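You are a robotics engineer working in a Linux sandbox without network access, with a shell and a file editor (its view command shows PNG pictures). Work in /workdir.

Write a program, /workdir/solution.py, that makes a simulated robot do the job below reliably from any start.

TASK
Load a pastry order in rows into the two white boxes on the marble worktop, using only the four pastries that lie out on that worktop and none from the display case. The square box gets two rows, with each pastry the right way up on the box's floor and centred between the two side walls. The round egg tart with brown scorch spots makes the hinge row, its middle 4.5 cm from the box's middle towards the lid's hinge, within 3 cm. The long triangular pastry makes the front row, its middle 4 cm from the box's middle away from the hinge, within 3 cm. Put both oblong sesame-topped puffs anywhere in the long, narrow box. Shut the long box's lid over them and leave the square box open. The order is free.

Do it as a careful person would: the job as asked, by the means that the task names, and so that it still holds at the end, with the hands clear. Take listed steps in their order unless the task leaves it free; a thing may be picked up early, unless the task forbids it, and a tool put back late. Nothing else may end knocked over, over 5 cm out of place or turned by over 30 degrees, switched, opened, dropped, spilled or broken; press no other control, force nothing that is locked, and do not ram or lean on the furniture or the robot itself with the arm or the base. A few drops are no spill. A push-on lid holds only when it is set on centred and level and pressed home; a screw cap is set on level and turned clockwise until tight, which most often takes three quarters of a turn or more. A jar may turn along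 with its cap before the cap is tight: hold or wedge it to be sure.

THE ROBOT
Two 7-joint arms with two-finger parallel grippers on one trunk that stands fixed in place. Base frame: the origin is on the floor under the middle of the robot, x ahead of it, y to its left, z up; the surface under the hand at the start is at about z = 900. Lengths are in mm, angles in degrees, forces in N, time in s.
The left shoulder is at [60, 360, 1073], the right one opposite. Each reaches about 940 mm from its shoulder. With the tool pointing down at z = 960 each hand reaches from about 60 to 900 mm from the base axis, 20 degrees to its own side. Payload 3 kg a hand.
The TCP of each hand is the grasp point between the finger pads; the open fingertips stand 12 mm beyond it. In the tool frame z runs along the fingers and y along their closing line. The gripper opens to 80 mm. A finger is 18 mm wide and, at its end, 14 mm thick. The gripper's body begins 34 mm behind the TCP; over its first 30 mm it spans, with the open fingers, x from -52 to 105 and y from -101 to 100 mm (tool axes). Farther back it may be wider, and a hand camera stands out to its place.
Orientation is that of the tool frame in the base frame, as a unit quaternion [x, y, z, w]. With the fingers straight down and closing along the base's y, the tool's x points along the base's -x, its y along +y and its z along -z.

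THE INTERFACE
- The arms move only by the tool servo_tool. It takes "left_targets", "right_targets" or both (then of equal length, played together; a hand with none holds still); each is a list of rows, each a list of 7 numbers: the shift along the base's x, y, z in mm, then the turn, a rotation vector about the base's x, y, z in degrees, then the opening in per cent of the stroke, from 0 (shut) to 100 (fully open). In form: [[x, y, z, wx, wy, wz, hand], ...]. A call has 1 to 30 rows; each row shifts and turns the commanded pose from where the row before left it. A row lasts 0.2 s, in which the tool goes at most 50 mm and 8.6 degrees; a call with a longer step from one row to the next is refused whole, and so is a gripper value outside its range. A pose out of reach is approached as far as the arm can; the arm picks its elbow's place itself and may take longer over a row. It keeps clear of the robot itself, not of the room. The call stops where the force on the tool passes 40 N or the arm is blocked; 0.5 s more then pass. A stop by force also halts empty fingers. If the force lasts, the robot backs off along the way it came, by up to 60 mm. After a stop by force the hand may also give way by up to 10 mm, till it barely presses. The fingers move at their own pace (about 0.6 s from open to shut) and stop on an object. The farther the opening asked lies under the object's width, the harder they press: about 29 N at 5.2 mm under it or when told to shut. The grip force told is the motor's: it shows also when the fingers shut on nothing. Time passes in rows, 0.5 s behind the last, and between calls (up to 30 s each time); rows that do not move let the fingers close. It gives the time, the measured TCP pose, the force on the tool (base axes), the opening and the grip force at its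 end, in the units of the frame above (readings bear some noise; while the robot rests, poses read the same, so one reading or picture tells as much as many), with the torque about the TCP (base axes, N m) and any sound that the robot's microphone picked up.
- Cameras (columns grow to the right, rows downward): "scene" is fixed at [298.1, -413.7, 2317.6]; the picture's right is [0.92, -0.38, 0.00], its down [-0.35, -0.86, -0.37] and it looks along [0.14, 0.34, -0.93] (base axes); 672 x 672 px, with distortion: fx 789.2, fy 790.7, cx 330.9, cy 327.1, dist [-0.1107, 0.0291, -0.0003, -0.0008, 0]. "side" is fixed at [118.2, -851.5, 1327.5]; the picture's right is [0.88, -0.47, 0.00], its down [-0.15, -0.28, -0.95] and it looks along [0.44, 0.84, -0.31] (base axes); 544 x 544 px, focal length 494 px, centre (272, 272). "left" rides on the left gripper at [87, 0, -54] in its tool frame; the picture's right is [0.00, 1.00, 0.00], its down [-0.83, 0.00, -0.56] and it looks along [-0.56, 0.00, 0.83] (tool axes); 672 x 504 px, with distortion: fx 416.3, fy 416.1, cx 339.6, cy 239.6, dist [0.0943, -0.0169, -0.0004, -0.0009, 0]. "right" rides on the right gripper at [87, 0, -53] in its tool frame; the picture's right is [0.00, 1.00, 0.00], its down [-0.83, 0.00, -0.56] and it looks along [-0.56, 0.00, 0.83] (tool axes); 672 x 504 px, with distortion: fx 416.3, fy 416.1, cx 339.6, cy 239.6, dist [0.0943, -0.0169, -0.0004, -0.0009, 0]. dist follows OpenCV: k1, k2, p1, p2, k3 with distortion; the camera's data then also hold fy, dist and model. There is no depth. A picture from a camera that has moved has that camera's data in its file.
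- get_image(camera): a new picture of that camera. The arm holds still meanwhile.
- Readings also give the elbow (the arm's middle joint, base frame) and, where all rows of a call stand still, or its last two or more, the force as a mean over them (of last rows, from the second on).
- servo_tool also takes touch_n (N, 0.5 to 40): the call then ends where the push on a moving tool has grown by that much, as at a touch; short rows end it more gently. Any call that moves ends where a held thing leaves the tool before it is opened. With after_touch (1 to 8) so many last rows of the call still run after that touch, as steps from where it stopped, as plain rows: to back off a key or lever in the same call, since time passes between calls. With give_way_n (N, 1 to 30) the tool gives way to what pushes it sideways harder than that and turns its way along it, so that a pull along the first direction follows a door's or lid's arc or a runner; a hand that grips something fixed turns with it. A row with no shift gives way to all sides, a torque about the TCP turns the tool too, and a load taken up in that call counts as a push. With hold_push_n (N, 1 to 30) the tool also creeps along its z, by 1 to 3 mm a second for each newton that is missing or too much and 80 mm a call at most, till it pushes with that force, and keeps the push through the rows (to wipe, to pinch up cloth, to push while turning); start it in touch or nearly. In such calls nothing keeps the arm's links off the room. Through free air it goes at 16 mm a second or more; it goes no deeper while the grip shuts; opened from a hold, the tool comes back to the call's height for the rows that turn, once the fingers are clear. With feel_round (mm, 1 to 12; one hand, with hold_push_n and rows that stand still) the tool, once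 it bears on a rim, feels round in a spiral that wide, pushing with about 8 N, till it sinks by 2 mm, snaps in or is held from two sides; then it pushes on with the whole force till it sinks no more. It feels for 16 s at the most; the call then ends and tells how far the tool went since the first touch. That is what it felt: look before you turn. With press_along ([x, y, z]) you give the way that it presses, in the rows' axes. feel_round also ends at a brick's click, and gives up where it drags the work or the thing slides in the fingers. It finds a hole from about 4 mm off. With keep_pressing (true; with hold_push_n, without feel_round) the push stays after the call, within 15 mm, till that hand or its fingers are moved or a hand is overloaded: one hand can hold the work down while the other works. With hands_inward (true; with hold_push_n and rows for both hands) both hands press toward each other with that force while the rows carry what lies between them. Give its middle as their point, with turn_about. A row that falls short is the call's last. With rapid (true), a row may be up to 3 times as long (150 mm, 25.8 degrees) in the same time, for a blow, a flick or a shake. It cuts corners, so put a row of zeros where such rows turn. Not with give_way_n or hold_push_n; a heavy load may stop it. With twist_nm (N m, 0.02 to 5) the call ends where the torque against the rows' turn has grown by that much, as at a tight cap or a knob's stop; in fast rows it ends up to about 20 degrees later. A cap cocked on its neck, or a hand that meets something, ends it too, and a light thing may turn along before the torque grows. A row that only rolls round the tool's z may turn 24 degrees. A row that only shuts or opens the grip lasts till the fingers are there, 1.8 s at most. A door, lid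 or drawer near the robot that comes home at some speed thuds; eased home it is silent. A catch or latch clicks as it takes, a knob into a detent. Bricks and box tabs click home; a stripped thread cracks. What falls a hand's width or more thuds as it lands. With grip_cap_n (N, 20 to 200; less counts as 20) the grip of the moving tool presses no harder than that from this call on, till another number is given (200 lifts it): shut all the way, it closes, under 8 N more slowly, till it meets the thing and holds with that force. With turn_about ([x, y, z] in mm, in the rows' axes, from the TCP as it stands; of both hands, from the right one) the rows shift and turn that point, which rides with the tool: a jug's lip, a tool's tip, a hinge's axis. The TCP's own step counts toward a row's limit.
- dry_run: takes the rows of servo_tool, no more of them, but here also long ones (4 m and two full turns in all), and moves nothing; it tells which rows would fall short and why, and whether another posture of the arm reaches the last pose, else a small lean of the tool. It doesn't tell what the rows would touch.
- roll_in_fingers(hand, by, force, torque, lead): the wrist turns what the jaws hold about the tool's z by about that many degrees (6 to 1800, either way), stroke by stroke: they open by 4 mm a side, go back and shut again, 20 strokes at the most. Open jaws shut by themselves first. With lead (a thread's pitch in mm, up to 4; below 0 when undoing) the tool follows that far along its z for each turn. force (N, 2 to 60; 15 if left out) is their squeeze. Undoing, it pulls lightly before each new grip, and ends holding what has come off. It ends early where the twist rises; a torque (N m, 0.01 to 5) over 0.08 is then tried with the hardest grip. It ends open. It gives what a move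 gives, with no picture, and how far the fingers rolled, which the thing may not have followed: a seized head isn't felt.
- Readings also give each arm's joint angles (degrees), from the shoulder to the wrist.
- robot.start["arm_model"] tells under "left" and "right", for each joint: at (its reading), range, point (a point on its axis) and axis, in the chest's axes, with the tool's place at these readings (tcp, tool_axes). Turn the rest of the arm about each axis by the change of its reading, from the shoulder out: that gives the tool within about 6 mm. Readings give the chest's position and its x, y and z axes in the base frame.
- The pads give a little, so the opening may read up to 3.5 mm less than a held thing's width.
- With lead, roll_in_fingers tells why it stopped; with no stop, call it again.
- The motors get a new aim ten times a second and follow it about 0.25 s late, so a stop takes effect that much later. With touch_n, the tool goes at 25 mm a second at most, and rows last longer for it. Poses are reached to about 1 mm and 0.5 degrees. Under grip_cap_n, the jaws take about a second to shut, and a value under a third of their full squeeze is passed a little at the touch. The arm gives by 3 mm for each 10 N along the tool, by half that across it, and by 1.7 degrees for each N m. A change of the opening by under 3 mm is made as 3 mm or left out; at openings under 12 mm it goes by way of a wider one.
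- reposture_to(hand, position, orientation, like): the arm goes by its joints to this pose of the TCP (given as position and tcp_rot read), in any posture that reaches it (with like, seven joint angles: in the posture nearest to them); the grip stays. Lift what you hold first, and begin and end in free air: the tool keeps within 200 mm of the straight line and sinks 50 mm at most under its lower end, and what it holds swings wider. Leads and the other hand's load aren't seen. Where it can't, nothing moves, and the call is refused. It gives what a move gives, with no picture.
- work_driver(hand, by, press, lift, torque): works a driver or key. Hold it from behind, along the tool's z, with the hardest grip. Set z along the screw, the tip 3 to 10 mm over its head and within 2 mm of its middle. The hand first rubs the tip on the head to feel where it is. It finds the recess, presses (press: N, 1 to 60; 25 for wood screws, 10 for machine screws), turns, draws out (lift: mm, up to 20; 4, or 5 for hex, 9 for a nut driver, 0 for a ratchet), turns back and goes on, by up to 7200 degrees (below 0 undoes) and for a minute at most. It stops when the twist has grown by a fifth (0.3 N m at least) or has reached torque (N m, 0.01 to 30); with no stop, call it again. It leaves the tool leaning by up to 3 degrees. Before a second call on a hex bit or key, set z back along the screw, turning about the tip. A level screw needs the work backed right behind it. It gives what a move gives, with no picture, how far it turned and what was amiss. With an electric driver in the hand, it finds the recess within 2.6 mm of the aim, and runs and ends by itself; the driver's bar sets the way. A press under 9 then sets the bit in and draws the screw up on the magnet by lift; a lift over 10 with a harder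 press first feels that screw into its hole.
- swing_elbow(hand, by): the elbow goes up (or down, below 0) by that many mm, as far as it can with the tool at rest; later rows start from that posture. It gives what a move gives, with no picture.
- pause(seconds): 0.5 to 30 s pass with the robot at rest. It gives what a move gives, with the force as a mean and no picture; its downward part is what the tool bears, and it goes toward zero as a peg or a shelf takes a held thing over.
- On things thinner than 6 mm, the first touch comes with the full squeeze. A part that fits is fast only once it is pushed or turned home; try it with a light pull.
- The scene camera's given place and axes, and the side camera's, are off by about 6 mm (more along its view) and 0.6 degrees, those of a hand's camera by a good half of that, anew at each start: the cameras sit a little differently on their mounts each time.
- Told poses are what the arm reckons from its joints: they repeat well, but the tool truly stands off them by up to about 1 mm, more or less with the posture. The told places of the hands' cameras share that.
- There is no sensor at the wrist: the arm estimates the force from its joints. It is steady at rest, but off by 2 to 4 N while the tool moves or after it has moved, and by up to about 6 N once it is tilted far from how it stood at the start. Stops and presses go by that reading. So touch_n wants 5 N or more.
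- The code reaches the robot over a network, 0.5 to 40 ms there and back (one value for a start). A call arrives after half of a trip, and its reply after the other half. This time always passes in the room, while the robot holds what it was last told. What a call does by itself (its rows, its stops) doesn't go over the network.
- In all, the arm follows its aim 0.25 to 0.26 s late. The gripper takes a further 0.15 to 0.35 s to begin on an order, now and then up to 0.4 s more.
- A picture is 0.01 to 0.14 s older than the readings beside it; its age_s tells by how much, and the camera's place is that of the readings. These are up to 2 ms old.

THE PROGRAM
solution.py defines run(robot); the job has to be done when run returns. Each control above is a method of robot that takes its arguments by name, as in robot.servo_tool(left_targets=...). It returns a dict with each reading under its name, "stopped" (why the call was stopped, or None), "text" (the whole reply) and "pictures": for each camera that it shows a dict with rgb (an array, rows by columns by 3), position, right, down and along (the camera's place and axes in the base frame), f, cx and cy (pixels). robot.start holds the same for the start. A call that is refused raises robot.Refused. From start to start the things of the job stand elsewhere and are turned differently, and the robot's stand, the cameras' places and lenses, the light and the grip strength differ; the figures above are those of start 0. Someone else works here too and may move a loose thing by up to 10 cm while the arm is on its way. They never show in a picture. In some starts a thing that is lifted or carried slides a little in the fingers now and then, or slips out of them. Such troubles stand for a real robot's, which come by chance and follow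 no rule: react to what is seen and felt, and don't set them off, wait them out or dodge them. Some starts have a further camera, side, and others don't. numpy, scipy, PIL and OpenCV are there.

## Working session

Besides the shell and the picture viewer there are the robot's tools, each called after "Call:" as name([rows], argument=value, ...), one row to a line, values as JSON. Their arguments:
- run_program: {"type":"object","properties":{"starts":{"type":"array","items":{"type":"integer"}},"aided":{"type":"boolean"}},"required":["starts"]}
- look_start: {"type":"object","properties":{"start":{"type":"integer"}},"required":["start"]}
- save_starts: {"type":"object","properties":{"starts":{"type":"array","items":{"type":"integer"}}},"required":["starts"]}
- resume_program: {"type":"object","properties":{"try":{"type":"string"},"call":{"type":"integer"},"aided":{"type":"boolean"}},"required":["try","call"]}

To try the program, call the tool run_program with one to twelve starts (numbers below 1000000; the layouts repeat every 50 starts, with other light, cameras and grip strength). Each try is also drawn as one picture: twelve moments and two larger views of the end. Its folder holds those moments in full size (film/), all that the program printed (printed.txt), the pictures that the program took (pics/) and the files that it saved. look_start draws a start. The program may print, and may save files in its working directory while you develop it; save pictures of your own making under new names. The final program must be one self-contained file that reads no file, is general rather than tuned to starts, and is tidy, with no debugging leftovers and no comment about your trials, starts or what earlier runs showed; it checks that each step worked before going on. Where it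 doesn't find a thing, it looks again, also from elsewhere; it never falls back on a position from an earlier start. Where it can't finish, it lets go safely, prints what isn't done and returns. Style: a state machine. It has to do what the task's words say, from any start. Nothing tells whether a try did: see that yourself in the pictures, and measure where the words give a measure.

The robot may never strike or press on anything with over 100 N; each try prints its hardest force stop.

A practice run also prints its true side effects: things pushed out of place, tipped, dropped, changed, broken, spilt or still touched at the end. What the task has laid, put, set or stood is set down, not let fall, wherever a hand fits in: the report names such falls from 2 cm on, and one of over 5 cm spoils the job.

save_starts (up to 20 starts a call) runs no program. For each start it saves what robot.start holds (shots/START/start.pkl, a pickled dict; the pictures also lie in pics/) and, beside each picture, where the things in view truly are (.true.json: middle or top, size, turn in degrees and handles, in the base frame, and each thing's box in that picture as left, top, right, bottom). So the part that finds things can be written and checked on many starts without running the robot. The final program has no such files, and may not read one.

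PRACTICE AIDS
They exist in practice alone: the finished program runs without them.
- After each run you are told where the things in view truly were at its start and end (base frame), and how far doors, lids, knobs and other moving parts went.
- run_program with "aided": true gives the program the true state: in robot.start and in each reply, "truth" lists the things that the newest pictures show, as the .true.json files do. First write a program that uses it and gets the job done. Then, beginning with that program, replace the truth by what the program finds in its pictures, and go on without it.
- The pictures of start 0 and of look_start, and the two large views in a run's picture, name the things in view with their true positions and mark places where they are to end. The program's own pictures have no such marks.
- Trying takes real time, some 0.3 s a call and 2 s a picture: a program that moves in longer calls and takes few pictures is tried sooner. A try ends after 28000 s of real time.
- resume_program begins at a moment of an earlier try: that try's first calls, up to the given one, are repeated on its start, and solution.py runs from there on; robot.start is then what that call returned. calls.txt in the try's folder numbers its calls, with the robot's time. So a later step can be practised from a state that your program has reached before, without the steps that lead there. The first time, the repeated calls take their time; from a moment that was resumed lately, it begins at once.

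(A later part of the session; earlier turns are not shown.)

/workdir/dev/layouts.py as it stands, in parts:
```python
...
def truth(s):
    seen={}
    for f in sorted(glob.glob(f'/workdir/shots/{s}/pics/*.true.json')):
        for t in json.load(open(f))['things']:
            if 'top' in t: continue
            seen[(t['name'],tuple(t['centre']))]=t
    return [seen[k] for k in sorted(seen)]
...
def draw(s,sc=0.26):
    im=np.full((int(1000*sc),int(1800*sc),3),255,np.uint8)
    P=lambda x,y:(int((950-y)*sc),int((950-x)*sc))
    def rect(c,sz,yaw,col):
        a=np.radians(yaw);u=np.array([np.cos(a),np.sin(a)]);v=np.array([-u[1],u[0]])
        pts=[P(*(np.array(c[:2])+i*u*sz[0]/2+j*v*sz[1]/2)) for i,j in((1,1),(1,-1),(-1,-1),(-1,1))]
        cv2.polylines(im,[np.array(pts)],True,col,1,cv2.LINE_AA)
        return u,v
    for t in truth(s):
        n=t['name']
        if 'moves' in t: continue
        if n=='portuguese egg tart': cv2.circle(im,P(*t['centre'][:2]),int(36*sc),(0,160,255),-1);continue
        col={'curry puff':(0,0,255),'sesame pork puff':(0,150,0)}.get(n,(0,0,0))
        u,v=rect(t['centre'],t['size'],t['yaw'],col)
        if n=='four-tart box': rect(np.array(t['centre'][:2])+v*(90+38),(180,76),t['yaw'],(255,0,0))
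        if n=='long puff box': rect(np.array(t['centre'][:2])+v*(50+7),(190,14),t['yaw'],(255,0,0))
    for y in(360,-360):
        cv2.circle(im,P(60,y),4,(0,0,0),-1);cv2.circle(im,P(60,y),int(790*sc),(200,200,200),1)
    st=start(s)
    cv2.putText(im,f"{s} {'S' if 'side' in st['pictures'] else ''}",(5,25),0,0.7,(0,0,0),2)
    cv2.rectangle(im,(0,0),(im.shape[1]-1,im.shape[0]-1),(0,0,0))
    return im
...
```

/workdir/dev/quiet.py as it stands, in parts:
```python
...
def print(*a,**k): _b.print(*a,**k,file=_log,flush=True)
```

```bash
cd /workdir; for d in $(ls -d runs/* | tail -2); do echo $d; grep -v ' go \|repos\|grip 60\|grip 48' $d/out.txt | cut -c1-100 | sed 's/ F \[.*//; s/sesame pork puff//; s/\[88.0, 48.0, 38.0\]//; s/right grip//' | tr '\n' ';' | sed 's/=====/\n=====/g' | tr -s ' '; echo; done
```

```text
runs/010_start0
 T [474.0, -285.0, 919.0] -87.0 0 [900.0, 938.0] ; T [474.0, -285.0, 919.0] -87.0 0 [900.0, 938.0] ; T [474.0, -285.0, 919.0] -87.0 0 [900.0, 938.0] ;
===== w 43 0; 43 gap 42.9 force 0.1; 44.4 gap 42.9 force 0.1; 43.2 0.8 [0.1, 0.5, 3.1]; 43.8 1.5 [0.9, 1.1, 5.0]; T [474.0, -285.0, 919.0] -89.0 0 [900.0, 938.0] ; T [474.0, -285.0, 937.0] -89.0 0 [918.0, 956.0] ; up 43.5 1.0; T [475.0, -286.0, 939.0] -89.0 0 [920.0, 958.0] ;
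===== w 42 12; 42 gap 42.2 force 0.0; 43.4 gap 42.2 force 0.0; 42.6 0.2 [2.3, 0.2, 3.3]; 43.2 2.4 [0.5, 0.6, 3.4]; T [472.0, -285.0, 919.0] -92.0 0 [900.0, 939.0] ; T [473.0, -283.0, 932.0] -89.0 24 [895.0, 970.0] ; up 42.6 0.6; T [474.0, -283.0, 932.0] -91.0 22 [895.0, 968.0] ;
===== w 41 12; 41 gap 41.0 force 0.1; 42.4 gap 41.0 force 0.0; 41.6 1.1 [-0.2, -0.1, 4.8]; 42.2 3.2 [-0.4, 1.4, 5.4]; T [474.0, -283.0, 919.0] -92.0 0 [900.0, 938.0] ; T [475.0, -281.0, 932.0] -90.0 24 [895.0, 969.0] ; up 41.6 1.4; T [476.0, -281.0, 933.0] -91.0 24 [895.0, 971.0] ;
===== w 40 12; 40 gap 39.7 force 0.0; 41.4 gap 39.7 force 0.0; 40.3 2.2 [1.6, -1.4, 5.2]; 40.3 2.0 [0.1, -0.8, 1.3]; T [472.0, -281.0, 919.0] -97.0 0 [900.0, 938.0] ; T [473.0, -279.0, 932.0] -94.0 24 [895.0, 970.0] ; up 41.0 0.4; T [474.0, -279.0, 931.0] -96.0 22 [895.0, 967.0] ;
===== c 44 0; 44 gap 43.8 force 0.6; 43.8 0.7; T [472.0, -281.0, 919.0] -98.0 0 [900.0, 938.0] ; up 43.5 0.1; T [474.0, -281.0, 919.0] -101.0 0 [900.0, 938.0] ;
===== c 43.5 0; 43.5 gap 43.8 force 0.7; 43.8 0.5; T [473.0, -281.0, 919.0] -100.0 0 [900.0, 938.0] ; up 43.8 0.3; T [471.0, -294.0, 919.0] -107.0 0 [900.0, 938.0] ;
===== c 43.5 6; 43.5 gap 41.9 force 1.5; 41.9 0.8; T [472.0, -298.0, 919.0] -104.0 0 [900.0, 938.0] ; up 44.8 0.0; T [469.0, -310.0, 919.0] -111.0 0 [900.0, 938.0] ;
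runs/010_start100
 T [478.0, -283.0, 919.0] -87.0 0 [900.0, 938.0] ; T [568.0, -255.0, 919.0] -73.0 0 [900.0, 938.0] ; T [568.0, -255.0, 919.0] -73.0 0 [900.0, 938.0] ;
===== w 43 0; 43 gap 42.9 force 0.1; 44.4 gap 42.9 force 0.0; 43.3 0.6 [0.8, -0.5, 1.2]; 43.7 2.0 [-0.3, -1.3, 0.7]; T [568.0, -255.0, 919.0] -75.0 0 [900.0, 938.0] ; T [567.0, -255.0, 937.0] -75.0 0 [918.0, 957.0] ; up 43.7 1.9; T [568.0, -255.0, 938.0] -75.0 0 [919.0, 958.0] ;
===== w 42 12; 42 gap 42.5 force 0.1; 43.4 gap 42.5 force 0.0; 42.9 1.4 [-0.7, -0.7, 1.4]; 43.3 2.4 [-0.5, -1.0, 3.4]; T [567.0, -254.0, 919.0] -77.0 0 [900.0, 939.0] ; T [568.0, -251.0, 931.0] -75.0 21 [895.0, 967.0] ; up 42.9 1.0; T [569.0, -251.0, 931.0] -77.0 22 [895.0, 968.0] ;
===== w 41 12; 41 gap 41.3 force 0.1; 42.4 gap 41.3 force 0.1; 41.7 1.0 [-2.3, -1.2, 4.5]; 42.5 0.2 [-0.9, -1.4, 3.2]; T [566.0, -252.0, 919.0] -79.0 0 [900.0, 939.0] ; T [567.0, -252.0, 919.0] -80.0 0 [900.0, 938.0] ; up 42.1 0.0; T [572.0, -228.0, 919.0] -97.0 0 [900.0, 938.0] ;
===== w 40 12; 40 gap 39.8 force 0.0; 41.4 gap 39.8 force 0.0; 40.6 2.4 [-1.3, -0.7, 3.3]; 41.3 3.7 [0.8, -1.8, 3.9]; T [569.0, -224.0, 919.0] -98.0 0 [900.0, 939.0] ; T [570.0, -224.0, 937.0] -99.0 0 [918.0, 956.0] ; up 41.0 2.1; T [569.0, -224.0, 939.0] -98.0 1 [919.0, 959.0] ;
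===== c 44 0; 44 gap 44.1 force 1.1; 44.1 1.7;STOPPED stopped in row 3 (right hand): the held thing left the tool; the commanded pose is now the m; T [571.0, -222.0, 927.0] -101.0 2 [907.0, 948.0] ; up 43.7 0.1; T [592.0, -177.0, 919.0] -116.0 0 [900.0, 938.0] ;
===== c 43.5 0;STOPPED stopped in row 1 (right hand): the held thing left the tool; the commanded pose is now the m; 43.5 gap 41.3 force 3.4; 43.7 0.0; T [590.0, -178.0, 919.0] -119.0 0 [900.0, 938.0] ; up 43.7 0.1; T [591.0, -178.0, 919.0] -120.0 0 [900.0, 938.0] ;
===== c 43.5 6; 43.5 gap 43.3 force 7.5; 38.6 12.8;STOPPED stopped in row 1 (right hand): the held thing left the tool; the commanded pose is now the m; T [590.0, -178.0, 920.0] -122.0 1 [900.0, 939.0] ; up 43.3 0.1; T [607.0, -154.0, 919.0] -123.0 0 [900.0, 938.0] ;
```

```bash
cd /workdir && ls -la . dev runs && cat dev/xlib.py dev/kin.py dev/xf.py dev/quiet.py
```

```text
.:
total 40
drwxr-xr-x  7 agent agent 4096 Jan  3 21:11 .
drwxr-xr-x 22 root  root  4096 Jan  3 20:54 ..
drwxr-xr-x  2 agent agent 4096 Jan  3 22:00 dev
drwxr-xr-x  2 agent agent 4096 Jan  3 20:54 pics
drwxr-xr-x 14 agent agent 4096 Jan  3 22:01 runs
drwxr-xr-x 42 agent agent 4096 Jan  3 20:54 shots
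-rw-r--r--  1 agent agent 6941 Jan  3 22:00 solution.py
drwxr-xr-x  3 agent agent 4096 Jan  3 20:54 start0

dev:
total 1780
drwxr-xr-x 2 agent agent    4096 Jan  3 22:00 .
drwxr-xr-x 7 agent agent    4096 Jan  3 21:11 ..
-rw-r--r-- 1 agent agent    1056 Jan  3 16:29 cam.py
-rw-r--r-- 1 agent agent    2758 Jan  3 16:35 kin.py
-rw-r--r-- 1 agent agent    2358 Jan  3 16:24 layouts.py
-rw-r--r-- 1 agent agent     779 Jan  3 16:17 list.py
-rw-r--r-- 1 agent agent 1447854 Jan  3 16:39 m1.png
-rw-r--r-- 1 agent agent  296655 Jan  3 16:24 m2.png
-rw-r--r-- 1 agent agent     767 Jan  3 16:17 mont.py
-rw-r--r-- 1 agent agent     104 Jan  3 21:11 quiet.py
-rw-r--r-- 1 agent agent    1346 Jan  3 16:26 x1.py
-rw-r--r-- 1 agent agent    1131 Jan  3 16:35 x2.py
-rw-r--r-- 1 agent agent    1570 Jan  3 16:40 x3.py
-rw-r--r-- 1 agent agent    1471 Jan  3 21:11 x4.py
-rw-r--r-- 1 agent agent    2168 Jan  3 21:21 x5.py
-rw-r--r-- 1 agent agent    1181 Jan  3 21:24 x6.py
-rw-r--r-- 1 agent agent    1139 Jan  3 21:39 x7.py
-rw-r--r-- 1 agent agent    1316 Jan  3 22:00 x8.py
-rw-r--r-- 1 agent agent     471 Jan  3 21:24 xf.py
-rw-r--r-- 1 agent agent    2292 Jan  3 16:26 xlib.py

runs:
total 56
drwxr-xr-x 14 agent agent 4096 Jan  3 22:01 .
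drwxr-xr-x  7 agent agent 4096 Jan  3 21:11 ..
drwxr-xr-x  2 agent agent 4096 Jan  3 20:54 003_start0
drwxr-xr-x  2 agent agent 4096 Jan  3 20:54 004_start0
drwxr-xr-x  2 agent agent 4096 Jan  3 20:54 005_start0
drwxr-xr-x  4 agent agent 4096 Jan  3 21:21 006_start0
drwxr-xr-x  4 agent agent 4096 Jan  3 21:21 006_start50
drwxr-xr-x  4 agent agent 4096 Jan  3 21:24 007_start0
drwxr-xr-x  4 agent agent 4096 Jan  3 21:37 008_start0
drwxr-xr-x  4 agent agent 4096 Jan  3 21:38 008_start50
drwxr-xr-x  4 agent agent 4096 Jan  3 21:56 009_start0
drwxr-xr-x  4 agent agent 4096 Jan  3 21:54 009_start100
drwxr-xr-x  4 agent agent 4096 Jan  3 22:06 010_start0
drwxr-xr-x  4 agent agent 4096 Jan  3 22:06 010_start100
import numpy as np, cv2, pickle, math, time
from scipy.spatial.transform import Rotation as Rot
np.set_printoptions(precision=1,suppress=True,linewidth=160)
DOWN=np.diag([-1.,1.,-1.])
def rz(a): return Rot.from_euler('z',a,degrees=True).as_matrix()
def ry(a): return Rot.from_euler('y',a,degrees=True).as_matrix()
def rx(a): return Rot.from_euler('x',a,degrees=True).as_matrix()
def ori(yaw,pitch=0,roll=0): return rz(yaw)@DOWN@ry(pitch)@rx(roll)
class X:
    def __init__(s,robot):
        s.r=robot;s.last=robot.start;s.open={h:min(100,robot.start[h+'_finger_gap']/0.8) for h in('left','right')};s.log=[];s.truth={}
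        s.note(robot.start)
    def note(s,r):
        for t in r.get('truth',[]) or []:
            pass
    def pose(s,h): return np.array(s.last[h+'_position']),Rot.from_quat(s.last[h+'_tcp_rot']).as_matrix()
    def rows(s,h,p,R,step=40,ang=7):
        p0,R0=s.pose(h)
        w=Rot.from_matrix(R@R0.T).as_rotvec(degrees=True);d=np.array(p)-p0
        n=max(1,math.ceil(max(np.linalg.norm(d)/step,np.linalg.norm(w)/ang)))
        return [list(d/n)+list(w/n)+[s.open[h]]]*n
    def send(s,h,rows,**kw):
        for i in range(0,len(rows),30):
            s.last=s.r.servo_tool(**{h+'_targets':[[float(v) for v in r] for r in rows[i:i+30]]},**kw)
            if s.last['stopped']: print('STOPPED',s.last['stopped']);break
        return s.last
    def go(s,h,p,R=None,step=40,ang=7,**kw):
        if R is None:R=s.pose(h)[1]
        s.send(h,s.rows(h,p,R,step,ang),**kw)
        p1,R1=s.pose(h)
        print(h,'go',np.array(p),'err',p1-p,Rot.from_matrix(R1@R.T).as_rotvec(degrees=True),'F',s.last[h+'_ft_force'],'q',s.last[h+'_joint angles'],'t',s.last['time_s'])
    def grip(s,h,mm,**kw):
        s.open[h]=mm/0.8
        s.send(h,[[0]*6+[s.open[h]]],**kw)
        print(h,'grip',mm,'gap',s.last[h+'_finger_gap'],'force',s.last[h+'_grasp_force'],'F',s.last[h+'_ft_force'])
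    def pic(s,cam,tag=''):
        r=s.r.get_image(camera=cam)
        s.log.append((cam,tag,r,s.last))
        return r
    def save(s,name='log.pkl'): pickle.dump(s.log,open(name,'wb'))
    def look(s,h,target,yaw,dist,pitch=0,tag=''):
        R=ori(yaw,pitch);cam=np.array([87,0,-54.]);al=np.array([-0.56,0,0.83])
        s.go(h,np.array(target)-R@(cam+al*dist),R)
        return s.pic(h,tag)
def spin(axis,ang):
    K=np.array([[0,-axis[2],axis[1]],[axis[2],0,-axis[0]],[-axis[1],axis[0],0]])
    return np.eye(3)+np.sin(ang)[:,None,None]*K+(1-np.cos(ang))[:,None,None]*(K@K)
class Kin:
    def __init__(s,start,h):
        m=start['arm_model'][h];C=np.array(start['chest axes']).T;c=np.array(start['chest position'])
        s.at=np.array(m['at']);s.lo,s.hi=np.array(m['range']).T
        s.pt=np.array(m['point'])@C.T+c;s.ax=np.array(m['axis'])@C.T;s.ax/=np.linalg.norm(s.ax,axis=1)[:,None]
        s.tcp=C@m['tcp']+c;s.R=Rot.from_matrix(C@np.array(m['tool_axes']).T).as_matrix()
        s.sign=1 if h=='left' else -1
    def fk(s,q):
        n=len(q);R=np.tile(np.eye(3),(n,1,1));t=np.zeros((n,3));P=np.zeros((n,7,3));A=np.zeros((n,7,3))
        for j in range(7):
            P[:,j]=R@s.pt[j]+t;A[:,j]=R@s.ax[j]
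            R=R@spin(s.ax[j],np.radians(q[:,j]-s.at[j]));t=P[:,j]-R@s.pt[j]
        return R@s.tcp+t,R@s.R,P,A
    def ik(s,p,R,q,it=40,margin=4):
        q=q.copy();lo=s.lo+margin;hi=s.hi-margin
        for k in range(it):
            p1,R1,P,A=s.fk(q)
            e=np.concatenate([(p-p1)/300,Rot.from_matrix(R@R1.transpose(0,2,1)).as_rotvec()],1)
            J=np.concatenate([np.cross(A,p1[:,None]-P)/300,A],2).transpose(0,2,1)
            pull=np.radians(np.clip(q,lo+12,hi-12)-q)*0.5;pull[:,2]-=0.1*np.radians(q[:,2])
            if k>it-8: pull*=0
            e2=e-(J@pull[...,None])[...,0]
            dq=pull+(J.transpose(0,2,1)@np.linalg.solve(J@J.transpose(0,2,1)+1e-3*np.eye(6),e2[...,None]))[...,0]
            dq/=np.maximum(1,np.abs(dq).max(1,keepdims=True)/0.4)
            q=np.clip(q+np.degrees(dq),lo,hi)
        return q,np.linalg.norm(e,axis=1)*300
    def solve(s,p,R):
        d=np.array(p)-s.pt[0];az=np.degrees(np.arctan2(d[1],d[0]));yaw=np.degrees(np.arctan2(-R[0,1],R[1,1]))
        q7=s.sign*(yaw-az);q7=(q7+225)%360-225
        q,e=s.ik(np.array([p],float),R[None],np.array([[-s.sign*az,10,0,100,0,90,q7]]))
        return q[0],e[0]
def repos(x,h,p,R):
    if not hasattr(x,'kin'): x.kin={a:Kin(x.r.start,a) for a in('left','right')} if 'arm_model' in x.r.start else None
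    q,e=x.kin[h].solve(p,R)
    x.last=x.r.reposture_to(hand=h,position=[float(v) for v in p],orientation=[float(v) for v in Rot.from_matrix(R).as_quat()],like=[float(v) for v in q])
    p1,R1=x.pose(h)
    print(h,'repos',np.array(p),'like',q,round(e,1),'got',x.last[h+'_joint angles'],'err',p1-p,Rot.from_matrix(R1@R.T).as_rotvec(degrees=True),'t',x.last['time_s'],x.last['stopped'])
def tr(x,cam='scene',*names):
    r=x.pic(cam)
    for t in r['truth']:
        if 'top' not in t and any(n in t['name'] for n in names): print('   T',t['name'],t['centre'],t.get('yaw'),t.get('tilt'),t.get('foot_top_z'),t.get('now'))
    return r
def U(a): return np.array([np.cos(np.radians(a)),np.sin(np.radians(a)),0])
Z=np.array([0,0,1.])
def find(x,h,name,near,quiet=False):
    r=x.r.get_image(camera=h)
    t=min([t for t in r['truth'] if name in t['name'] and 'top' not in t],key=lambda t:np.linalg.norm(np.array(t['centre'][:2])-near[:2]))
    if not quiet: print('   T',t['name'],t['centre'],t.get('yaw'),t.get('tilt'),t.get('foot_top_z'),t.get('size'))
    return np.array(t['centre'][:2]+[0]),t.get('yaw')
import builtins as _b
_log=open('out.txt','w')
def print(*a,**k): _b.print(*a,**k,file=_log,flush=True)
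```

```bash
cd /workdir && cat dev/layouts.py dev/cam.py dev/mont.py && cat dev/x8.py && cat shots/0/pics/*scene.true.json | head -150
```

```text
import json,glob,os,pickle,numpy as np,cv2
def truth(s):
    seen={}
    for f in sorted(glob.glob(f'/workdir/shots/{s}/pics/*.true.json')):
        for t in json.load(open(f))['things']:
            if 'top' in t: continue
            seen[(t['name'],tuple(t['centre']))]=t
    return [seen[k] for k in sorted(seen)]
def start(s): return pickle.load(open(f'/workdir/shots/{s}/start.pkl','rb'))
def draw(s,sc=0.26):
    im=np.full((int(1000*sc),int(1800*sc),3),255,np.uint8)
    P=lambda x,y:(int((950-y)*sc),int((950-x)*sc))
    def rect(c,sz,yaw,col):
        a=np.radians(yaw);u=np.array([np.cos(a),np.sin(a)]);v=np.array([-u[1],u[0]])
        pts=[P(*(np.array(c[:2])+i*u*sz[0]/2+j*v*sz[1]/2)) for i,j in((1,1),(1,-1),(-1,-1),(-1,1))]
        cv2.polylines(im,[np.array(pts)],True,col,1,cv2.LINE_AA)
        return u,v
    for t in truth(s):
        n=t['name']
        if 'moves' in t: continue
        if n=='portuguese egg tart': cv2.circle(im,P(*t['centre'][:2]),int(36*sc),(0,160,255),-1);continue
        col={'curry puff':(0,0,255),'sesame pork puff':(0,150,0)}.get(n,(0,0,0))
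        u,v=rect(t['centre'],t['size'],t['yaw'],col)
        if n=='four-tart box': rect(np.array(t['centre'][:2])+v*(90+38),(180,76),t['yaw'],(255,0,0))
        if n=='long puff box': rect(np.array(t['centre'][:2])+v*(50+7),(190,14),t['yaw'],(255,0,0))
    for y in(360,-360):
        cv2.circle(im,P(60,y),4,(0,0,0),-1);cv2.circle(im,P(60,y),int(790*sc),(200,200,200),1)
    st=start(s)
    cv2.putText(im,f"{s} {'S' if 'side' in st['pictures'] else ''}",(5,25),0,0.7,(0,0,0),2)
    cv2.rectangle(im,(0,0),(im.shape[1]-1,im.shape[0]-1),(0,0,0))
    return im
if __name__=='__main__':
    import sys;sys.path.insert(0,'dev');from mont import mont
    mont([draw(s) for s in range(20,40)],'dev/m1.png',4)
    mont([draw(s) for s in range(0,20)],'dev/m2.png',4)
    for s in range(40):
        T=truth(s)
        print(s,sorted(set((t['name'][:9],tuple(t['size'])) for t in T if 'size' in t and t['name'] not in('tongs',))) if s in(20,30,39) else '',[t['now'] for t in T if 'now' in t],len([t for t in T if 'puff'==t['name'][-4:] or t['name'][-4:]=='tart']),set(t['foot_top_z'][0] for t in T if 'size' in t),set(t['name'] for t in T)-{'tongs','curry puff','four-tart box','four-tart box lid','long puff box','long puff box lid','portuguese egg tart','sesame pork puff'})
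import numpy as np,cv2
def proj(p,X):
    X=np.atleast_2d(X)-p['position'];z=X@p['along'];x=X@p['right']/z;y=X@p['down']/z
    if 'dist' in p:
        k1,k2,p1,p2,k3=p['dist'];r=x*x+y*y;g=1+r*(k1+r*(k2+r*k3))
        x,y=x*g+2*p1*x*y+p2*(r+2*x*x),y*g+p1*(r+2*y*y)+2*p2*x*y
    return np.stack([p['cx']+p['f']*x,p['cy']+p.get('fy',p['f'])*y],-1)
def ortho(p,o,u,v,ur,vr,sc):
    a=np.arange(ur[0],ur[1],1/sc);b=np.arange(vr[0],vr[1],1/sc)
    A,B=np.meshgrid(a,b);X=np.array(o)+A[...,None]*np.array(u)+B[...,None]*np.array(v)
    m=proj(p,X.reshape(-1,3)).reshape(len(b),len(a),2).astype(np.float32)
    return cv2.remap(np.ascontiguousarray(p['rgb'][:,:,::-1]),m[...,0],m[...,1],cv2.INTER_CUBIC)
def grid(im,ur,vr,sc,step=20):
    for a in range(int(np.ceil(ur[0]/step))*step,ur[1],step):
        x=int((a-ur[0])*sc);im[::4,x]=(0,255,0);cv2.putText(im,str(a),(x,12),0,0.4,(0,0,255),1)
    for a in range(int(np.ceil(vr[0]/step))*step,vr[1],step):
        y=int((a-vr[0])*sc);im[y,::4]=(0,255,0);cv2.putText(im,str(a),(0,y),0,0.4,(0,0,255),1)
    return im
import sys,cv2,numpy as np
def mont(files,out,cols,scale=1.0,labels=None):
    ims=[cv2.imread(f) if isinstance(f,str) else f for f in files]
    h=max(i.shape[0] for i in ims);w=max(i.shape[1] for i in ims)
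    rows=(len(ims)+cols-1)//cols
    M=np.zeros((rows*h,cols*w,3),np.uint8)
    for k,i in enumerate(ims):
        i=i.copy()
        if labels: cv2.putText(i,str(labels[k]),(5,25),0,0.8,(0,255,0),2)
        M[k//cols*h:k//cols*h+i.shape[0],k%cols*w:k%cols*w+i.shape[1]]=i
    if scale!=1: M=cv2.resize(M,None,fx=scale,fy=scale,interpolation=cv2.INTER_AREA)
    cv2.imwrite(out,M)
if __name__=='__main__':
    mont(sys.argv[4:],sys.argv[1],int(sys.argv[2]),float(sys.argv[3]),[f.split('/')[-1] if 'shots' not in f else f.split('/')[1] for f in sys.argv[4:]])
def run(robot):
    x=X(robot)
    h,name,c,yaw='right','sesame',(474,-285,0),93
    c=np.array(c,float);R=ori(yaw)
    repos(x,h,c+Z*1180,R)
    x.go(h,c+Z*1010,R);c,y=find(x,h,name,c)
    x.go(h,c+Z*965,R);c,y=find(x,h,name,c)
    x.go(h,c+Z*965,R);c,y=find(x,h,name,c)
    for mode,g,off in (('w',43,0),('w',42,12),('w',41,12),('w',40,12),('c',44,0),('c',43.5,0),('c',43.5,6)):
        print('=====',mode,g,off)
        R=ori(y+180);p=c+Z*920+R[:,0]*off
        x.grip(h,60);x.go(h,p+Z*40,R);x.go(h,p,R,step=10);x.grip(h,48)
        if mode=='w':
            x.go(h,p+Z*30,R,step=10);x.grip(h,g);x.grip(h,g+1.4)
            x.go(h,p+Z*14,R,step=3);print('   ',x.last[h+'_finger_gap'],x.last[h+'_grasp_force'],x.last[h+'_ft_force'])
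            x.go(h,p-Z*2,R,step=3);print('   ',x.last[h+'_finger_gap'],x.last[h+'_grasp_force'],x.last[h+'_ft_force']);find(x,h,name,c)
        else:
            x.grip(h,g);r=robot.pause(seconds=2);print('    ',r[h+'_finger_gap'],r[h+'_grasp_force'])
        x.go(h,p+Z*17,R,step=5);find(x,h,name,c)
        for k in range(2): x.go(h,p+Z*17+[50,80,0],R,step=48);x.go(h,p+Z*17,R,step=48)
        r=robot.pause(seconds=15);print('    up',r[h+'_finger_gap'],r[h+'_grasp_force']);find(x,h,name,c)
        x.go(h,p,R,step=5)
        x.grip(h,60);c,y=find(x,h,name,c,True)
    x.save()
{"time_s": 0.0, "things": [{"name": "portuguese egg tart", "centre": [656.0, 321.0, 915.0], "size": [72.0, 72.0, 31.0], "yaw": -117.0, "tilt": 0, "foot_top_z": [900.0, 931.0], "box": [334, 195, 369, 227]}, {"name": "four-tart box", "top": [636.0, 88.0, 901.0], "size": [172.0, 172.0], "yaw": -86.0}, {"name": "curry puff", "centre": [471.0, 408.0, 918.0], "size": [155.0, 76.0, 36.0], "yaw": -86.0, "tilt": 0, "foot_top_z": [900.0, 936.0], "box": [221, 185, 268, 246]}, {"name": "sesame pork puff", "centre": [664.0, -48.0, 919.0], "size": [91.0, 47.0, 39.0], "yaw": -162.0, "tilt": 0, "foot_top_z": [900.0, 939.0], "box": [423, 352, 453, 370]}, {"name": "long puff box", "top": [705.0, -308.0, 901.0], "size": [182.0, 92.0], "yaw": -86.0}, {"name": "sesame pork puff", "centre": [474.0, -285.0, 919.0], "size": [88.0, 48.0, 38.0], "yaw": -87.0, "tilt": 0, "foot_top_z": [900.0, 938.0], "box": [367, 504, 408, 556]}, {"name": "long puff box lid", "centre": [762.0, -304.0, 1008.0], "moves": "turns", "axis": [-0.07, 1.0, 0.0], "pivot": [755.0, -304.0, 953.0], "now": 98.0, "shut_open": [0.0, 115.0], "box": [511, 407, 596, 527]}, {"name": "four-tart box lid", "centre": [767.0, 97.0, 1038.0], "moves": "turns", "axis": [-0.07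, 1.0, 0.0], "pivot": [726.0, 95.0, 951.0], "now": 115.0, "shut_open": [0.0, 115.0], "box": [409, 188, 510, 329]}, {"name": "four-tart box", "centre": [636.0, 88.0, 925.0], "size": [180.0, 180.0, 50.0], "yaw": -86.0, "tilt": 0, "foot_top_z": [900.0, 950.0], "box": [326, 251, 453, 376]}, {"name": "long puff box", "centre": [705.0, -308.0, 926.0], "size": [190.0, 100.0, 52.0], "yaw": -86.0, "tilt": 0, "foot_top_z": [900.0, 952.0], "box": [459, 428, 568, 554]}]}
```

View /workdir/start0/pics/000_scene.png

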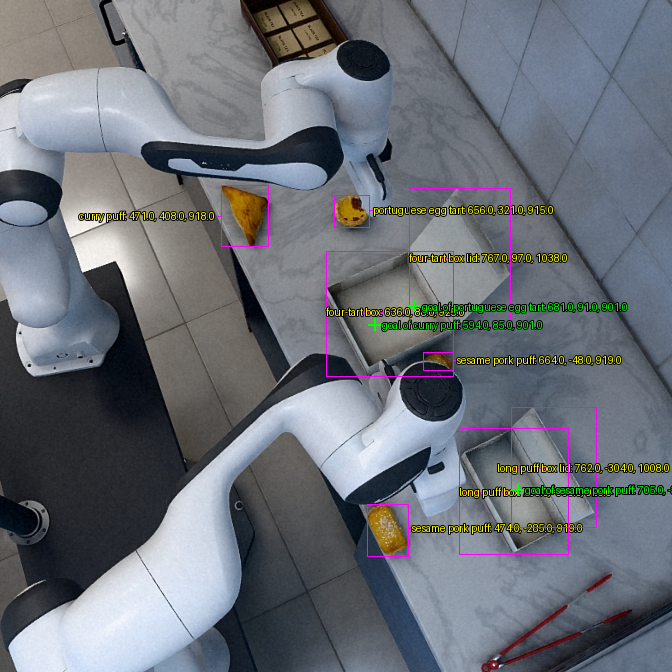

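```bash
cd /workdir && python3 dev/layouts.py > /dev/null; python3 - <<'E'
import sys;sys.path.insert(0,'dev')
from layouts import *
for s in range(40):
    T=truth(s)
    o=[]
    for t in T:
        if 'moves' in t: continue
        o.append(f"{t['name'][:4]}({t['centre'][0]:.0f},{t['centre'][1]:.0f},{t['yaw']:.0f})")
    print(s,' '.join(o))
E
```

```text
0 curr(471,408,-86) four(636,88,-86) long(705,-308,-86) port(656,321,-117) sesa(474,-285,-87) sesa(664,-48,-162)
1 curr(542,428,-89) four(580,166,53) long(640,-162,104) port(656,402,-17) sesa(423,-236,-42) sesa(436,-43,50) tong(579,-360,1)
2 curr(479,437,-88) four(664,340,-176) long(707,51,120) port(644,502,82) sesa(489,169,143) sesa(554,-131,-52)
3 curr(538,551,-89) four(691,407,-90) long(715,-79,72) port(711,570,-173) sesa(469,2,56) sesa(610,-232,-5) tong(694,-376,1)
4 curr(476,307,-93) four(624,257,87) long(624,-159,179) port(537,525,-122) sesa(438,10,112) sesa(595,102,91) tong(588,-324,-3)
5 curr(593,563,-97) four(598,235,76) long(629,14,-176) port(740,377,-92) sesa(523,-211,124) sesa(634,-249,-47) tong(541,-348,-7)
6 curr(533,590,-87) four(611,399,-87) long(685,-93,-20) port(648,611,147) sesa(532,207,-104) sesa(552,-344,-105) tong(649,-246,3)
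7 curr(483,436,-92) four(666,105,-113) long(671,-258,-92) port(676,324,170) sesa(462,-9,-158) sesa(546,-386,85) tong(619,-482,-2)
8 curr(428,460,-84) four(610,386,83) long(661,152,22) port(616,612,-100) sesa(508,-100,-44) sesa(658,-60,29) tong(659,-210,6)
9 curr(457,421,-91) four(664,351,72) long(698,-77,6) port(589,572,49) sesa(492,-208,130) sesa(673,93,-138) tea (724,678,-92) tong(600,-312,-1)
10 curr(486,546,-84) four(506,330,-2) long(572,109,114) port(593,569,107) sesa(402,-4,152) sesa(552,-114,145) tong(584,-270,6)
11 curr(465,323,-97) four(568,18,-97) long(559,-384,-97) port(657,243,12) sesa(352,-399,176) sesa(410,-244,119) tong(487,-603,-7)
12 curr(517,401,-91) four(600,154,92) long(638,-216,34) port(711,519,149) sesa(463,-183,-6) sesa(492,-27,-76) tong(597,-373,-1)
13 curr(417,493,-88) four(594,278,-165) long(699,-17,-51) port(598,542,179) sesa(450,-50,107) sesa(455,71,97) tong(614,-262,2)
14 curr(546,481,-93) four(699,138,-6) long(724,-200,43) port(763,402,177) sesa(491,-207,180) sesa(548,-334,-72) tong(617,-454,-3)
15 curr(432,372,-94) four(608,282,-12) long(638,-6,96) port(649,440,10) sesa(412,-177,138) sesa(543,-154,155) tong(544,-307,-4)
16 curr(446,595,-89) four(599,343,-79) long(638,101,96) port(596,535,14) sesa(489,120,-1) sesa(518,-43,100) tong(603,-250,1)
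17 curr(355,534,-83) four(649,194,91) long(742,-157,-83) port(535,397,-133) sesa(452,-394,-64) sesa(506,-107,-114) tong(724,-386,7)
18 curr(128,757,-51) four(352,527,38) long(565,333,-169) port(261,760,-178) sesa(348,307,76) sesa(601,145,119) tong(715,91,39)
19 curr(121,732,-49) four(465,539,42) long(673,327,-43) port(267,730,33) sesa(484,219,46) sesa(574,290,-47) tong(797,134,41)
20 curr(420,431,-95) four(573,179,91) long(621,-87,-45) port(579,453,98) sesa(376,-229,-2) sesa(422,-26,-153) tong(525,-363,-5)
21 curr(426,437,-88) four(593,268,80) long(671,-25,32) port(652,498,-18) sesa(439,-166,-91) sesa(610,113,-8) tong(603,-288,2)
22 curr(417,488,-86) four(560,87,13) long(620,-288,-86) port(618,450,24) sesa(471,-216,12) sesa(508,-115,29) tong(591,-516,4)
23 curr(470,332,-88) four(590,-2,-64) long(631,-218,22) port(444,165,177) sesa(419,-229,94) sesa(448,-384,140) tong(613,-515,2)
24 curr(533,491,-94) four(639,261,-94) long(693,-24,8) port(756,519,128) sesa(444,-202,-13) sesa(532,-9,-6) tong(589,-363,-4)
25 curr(409,291,-84) four(590,211,-84) long(690,-75,78) port(545,481,177) sesa(435,-60,-119) sesa(541,-129,70)
26 curr(454,364,-95) four(557,60,118) long(589,-243,-57) port(533,499,-132) sesa(363,-264,-116) sesa(436,-128,40) tong(513,-520,-5)
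27 curr(449,537,-88) four(593,154,-88) long(651,-189,-36) port(619,319,-61) sesa(472,-107,-123) sesa(567,-7,-4) tong(614,-471,2)
28 curr(522,267,-97) four(574,13,57) long(609,-244,-25) port(698,382,18) sesa(364,-147,-6) sesa(426,-281,173) tong(500,-464,-7)
29 curr(433,238,-88) four(601,221,-72) long(661,-199,58) port(481,488,172) sesa(503,-225,-27) sesa(545,49,29) tong(620,-390,2)
30 curr(535,430,-90) four(632,160,-18) long(697,-202,4) port(646,396,-68) sesa(467,-263,1) sesa(510,-83,69) tong(611,-383,0)
31 curr(445,525,-94) four(604,265,135) long(621,-115,-148) port(646,481,69) sesa(394,182,-98) sesa(404,-225,-70) tong(544,-319,-4)
32 curr(495,469,-91) four(600,264,-10) long(625,-36,110) port(655,447,-80) sesa(420,151,-36) sesa(491,-156,111) tea (678,647,-91) tong(566,-304,-1)
33 curr(416,370,-89) four(568,79,105) long(598,-208,-24) port(639,479,-128) sesa(415,-228,36) sesa(471,-434,16) tong(557,-543,1)
34 curr(520,275,-94) four(730,119,119) long(722,-240,-94) port(651,527,-148) sesa(457,-162,-174) sesa(506,-312,-152) tong(661,-461,-4)
35 curr(507,472,-90) four(677,133,120) long(718,-122,131) port(608,396,-112) sesa(483,-125,-19) sesa(488,-228,142) tong(655,-375,0)
36 curr(410,171,-87) four(637,119,90) long(670,-126,151) port(549,481,-65) sesa(470,-137,46) sesa(637,-351,155) tong(598,-532,3)
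37 curr(532,285,-93) four(717,172,105) long(730,-42,-30) port(722,478,-100) sesa(465,-228,2) sesa(472,39,-121)
38 curr(616,390,-88) four(590,163,-113) long(620,-206,133) port(503,475,113) sesa(445,-369,-37) sesa(572,-47,4)
39 curr(588,535,-96) four(587,132,-177) long(642,-165,-161) port(460,416,-92) sesa(379,-100,-115) sesa(440,-359,74) tea (721,626,-96) tong(570,-489,-6)
```

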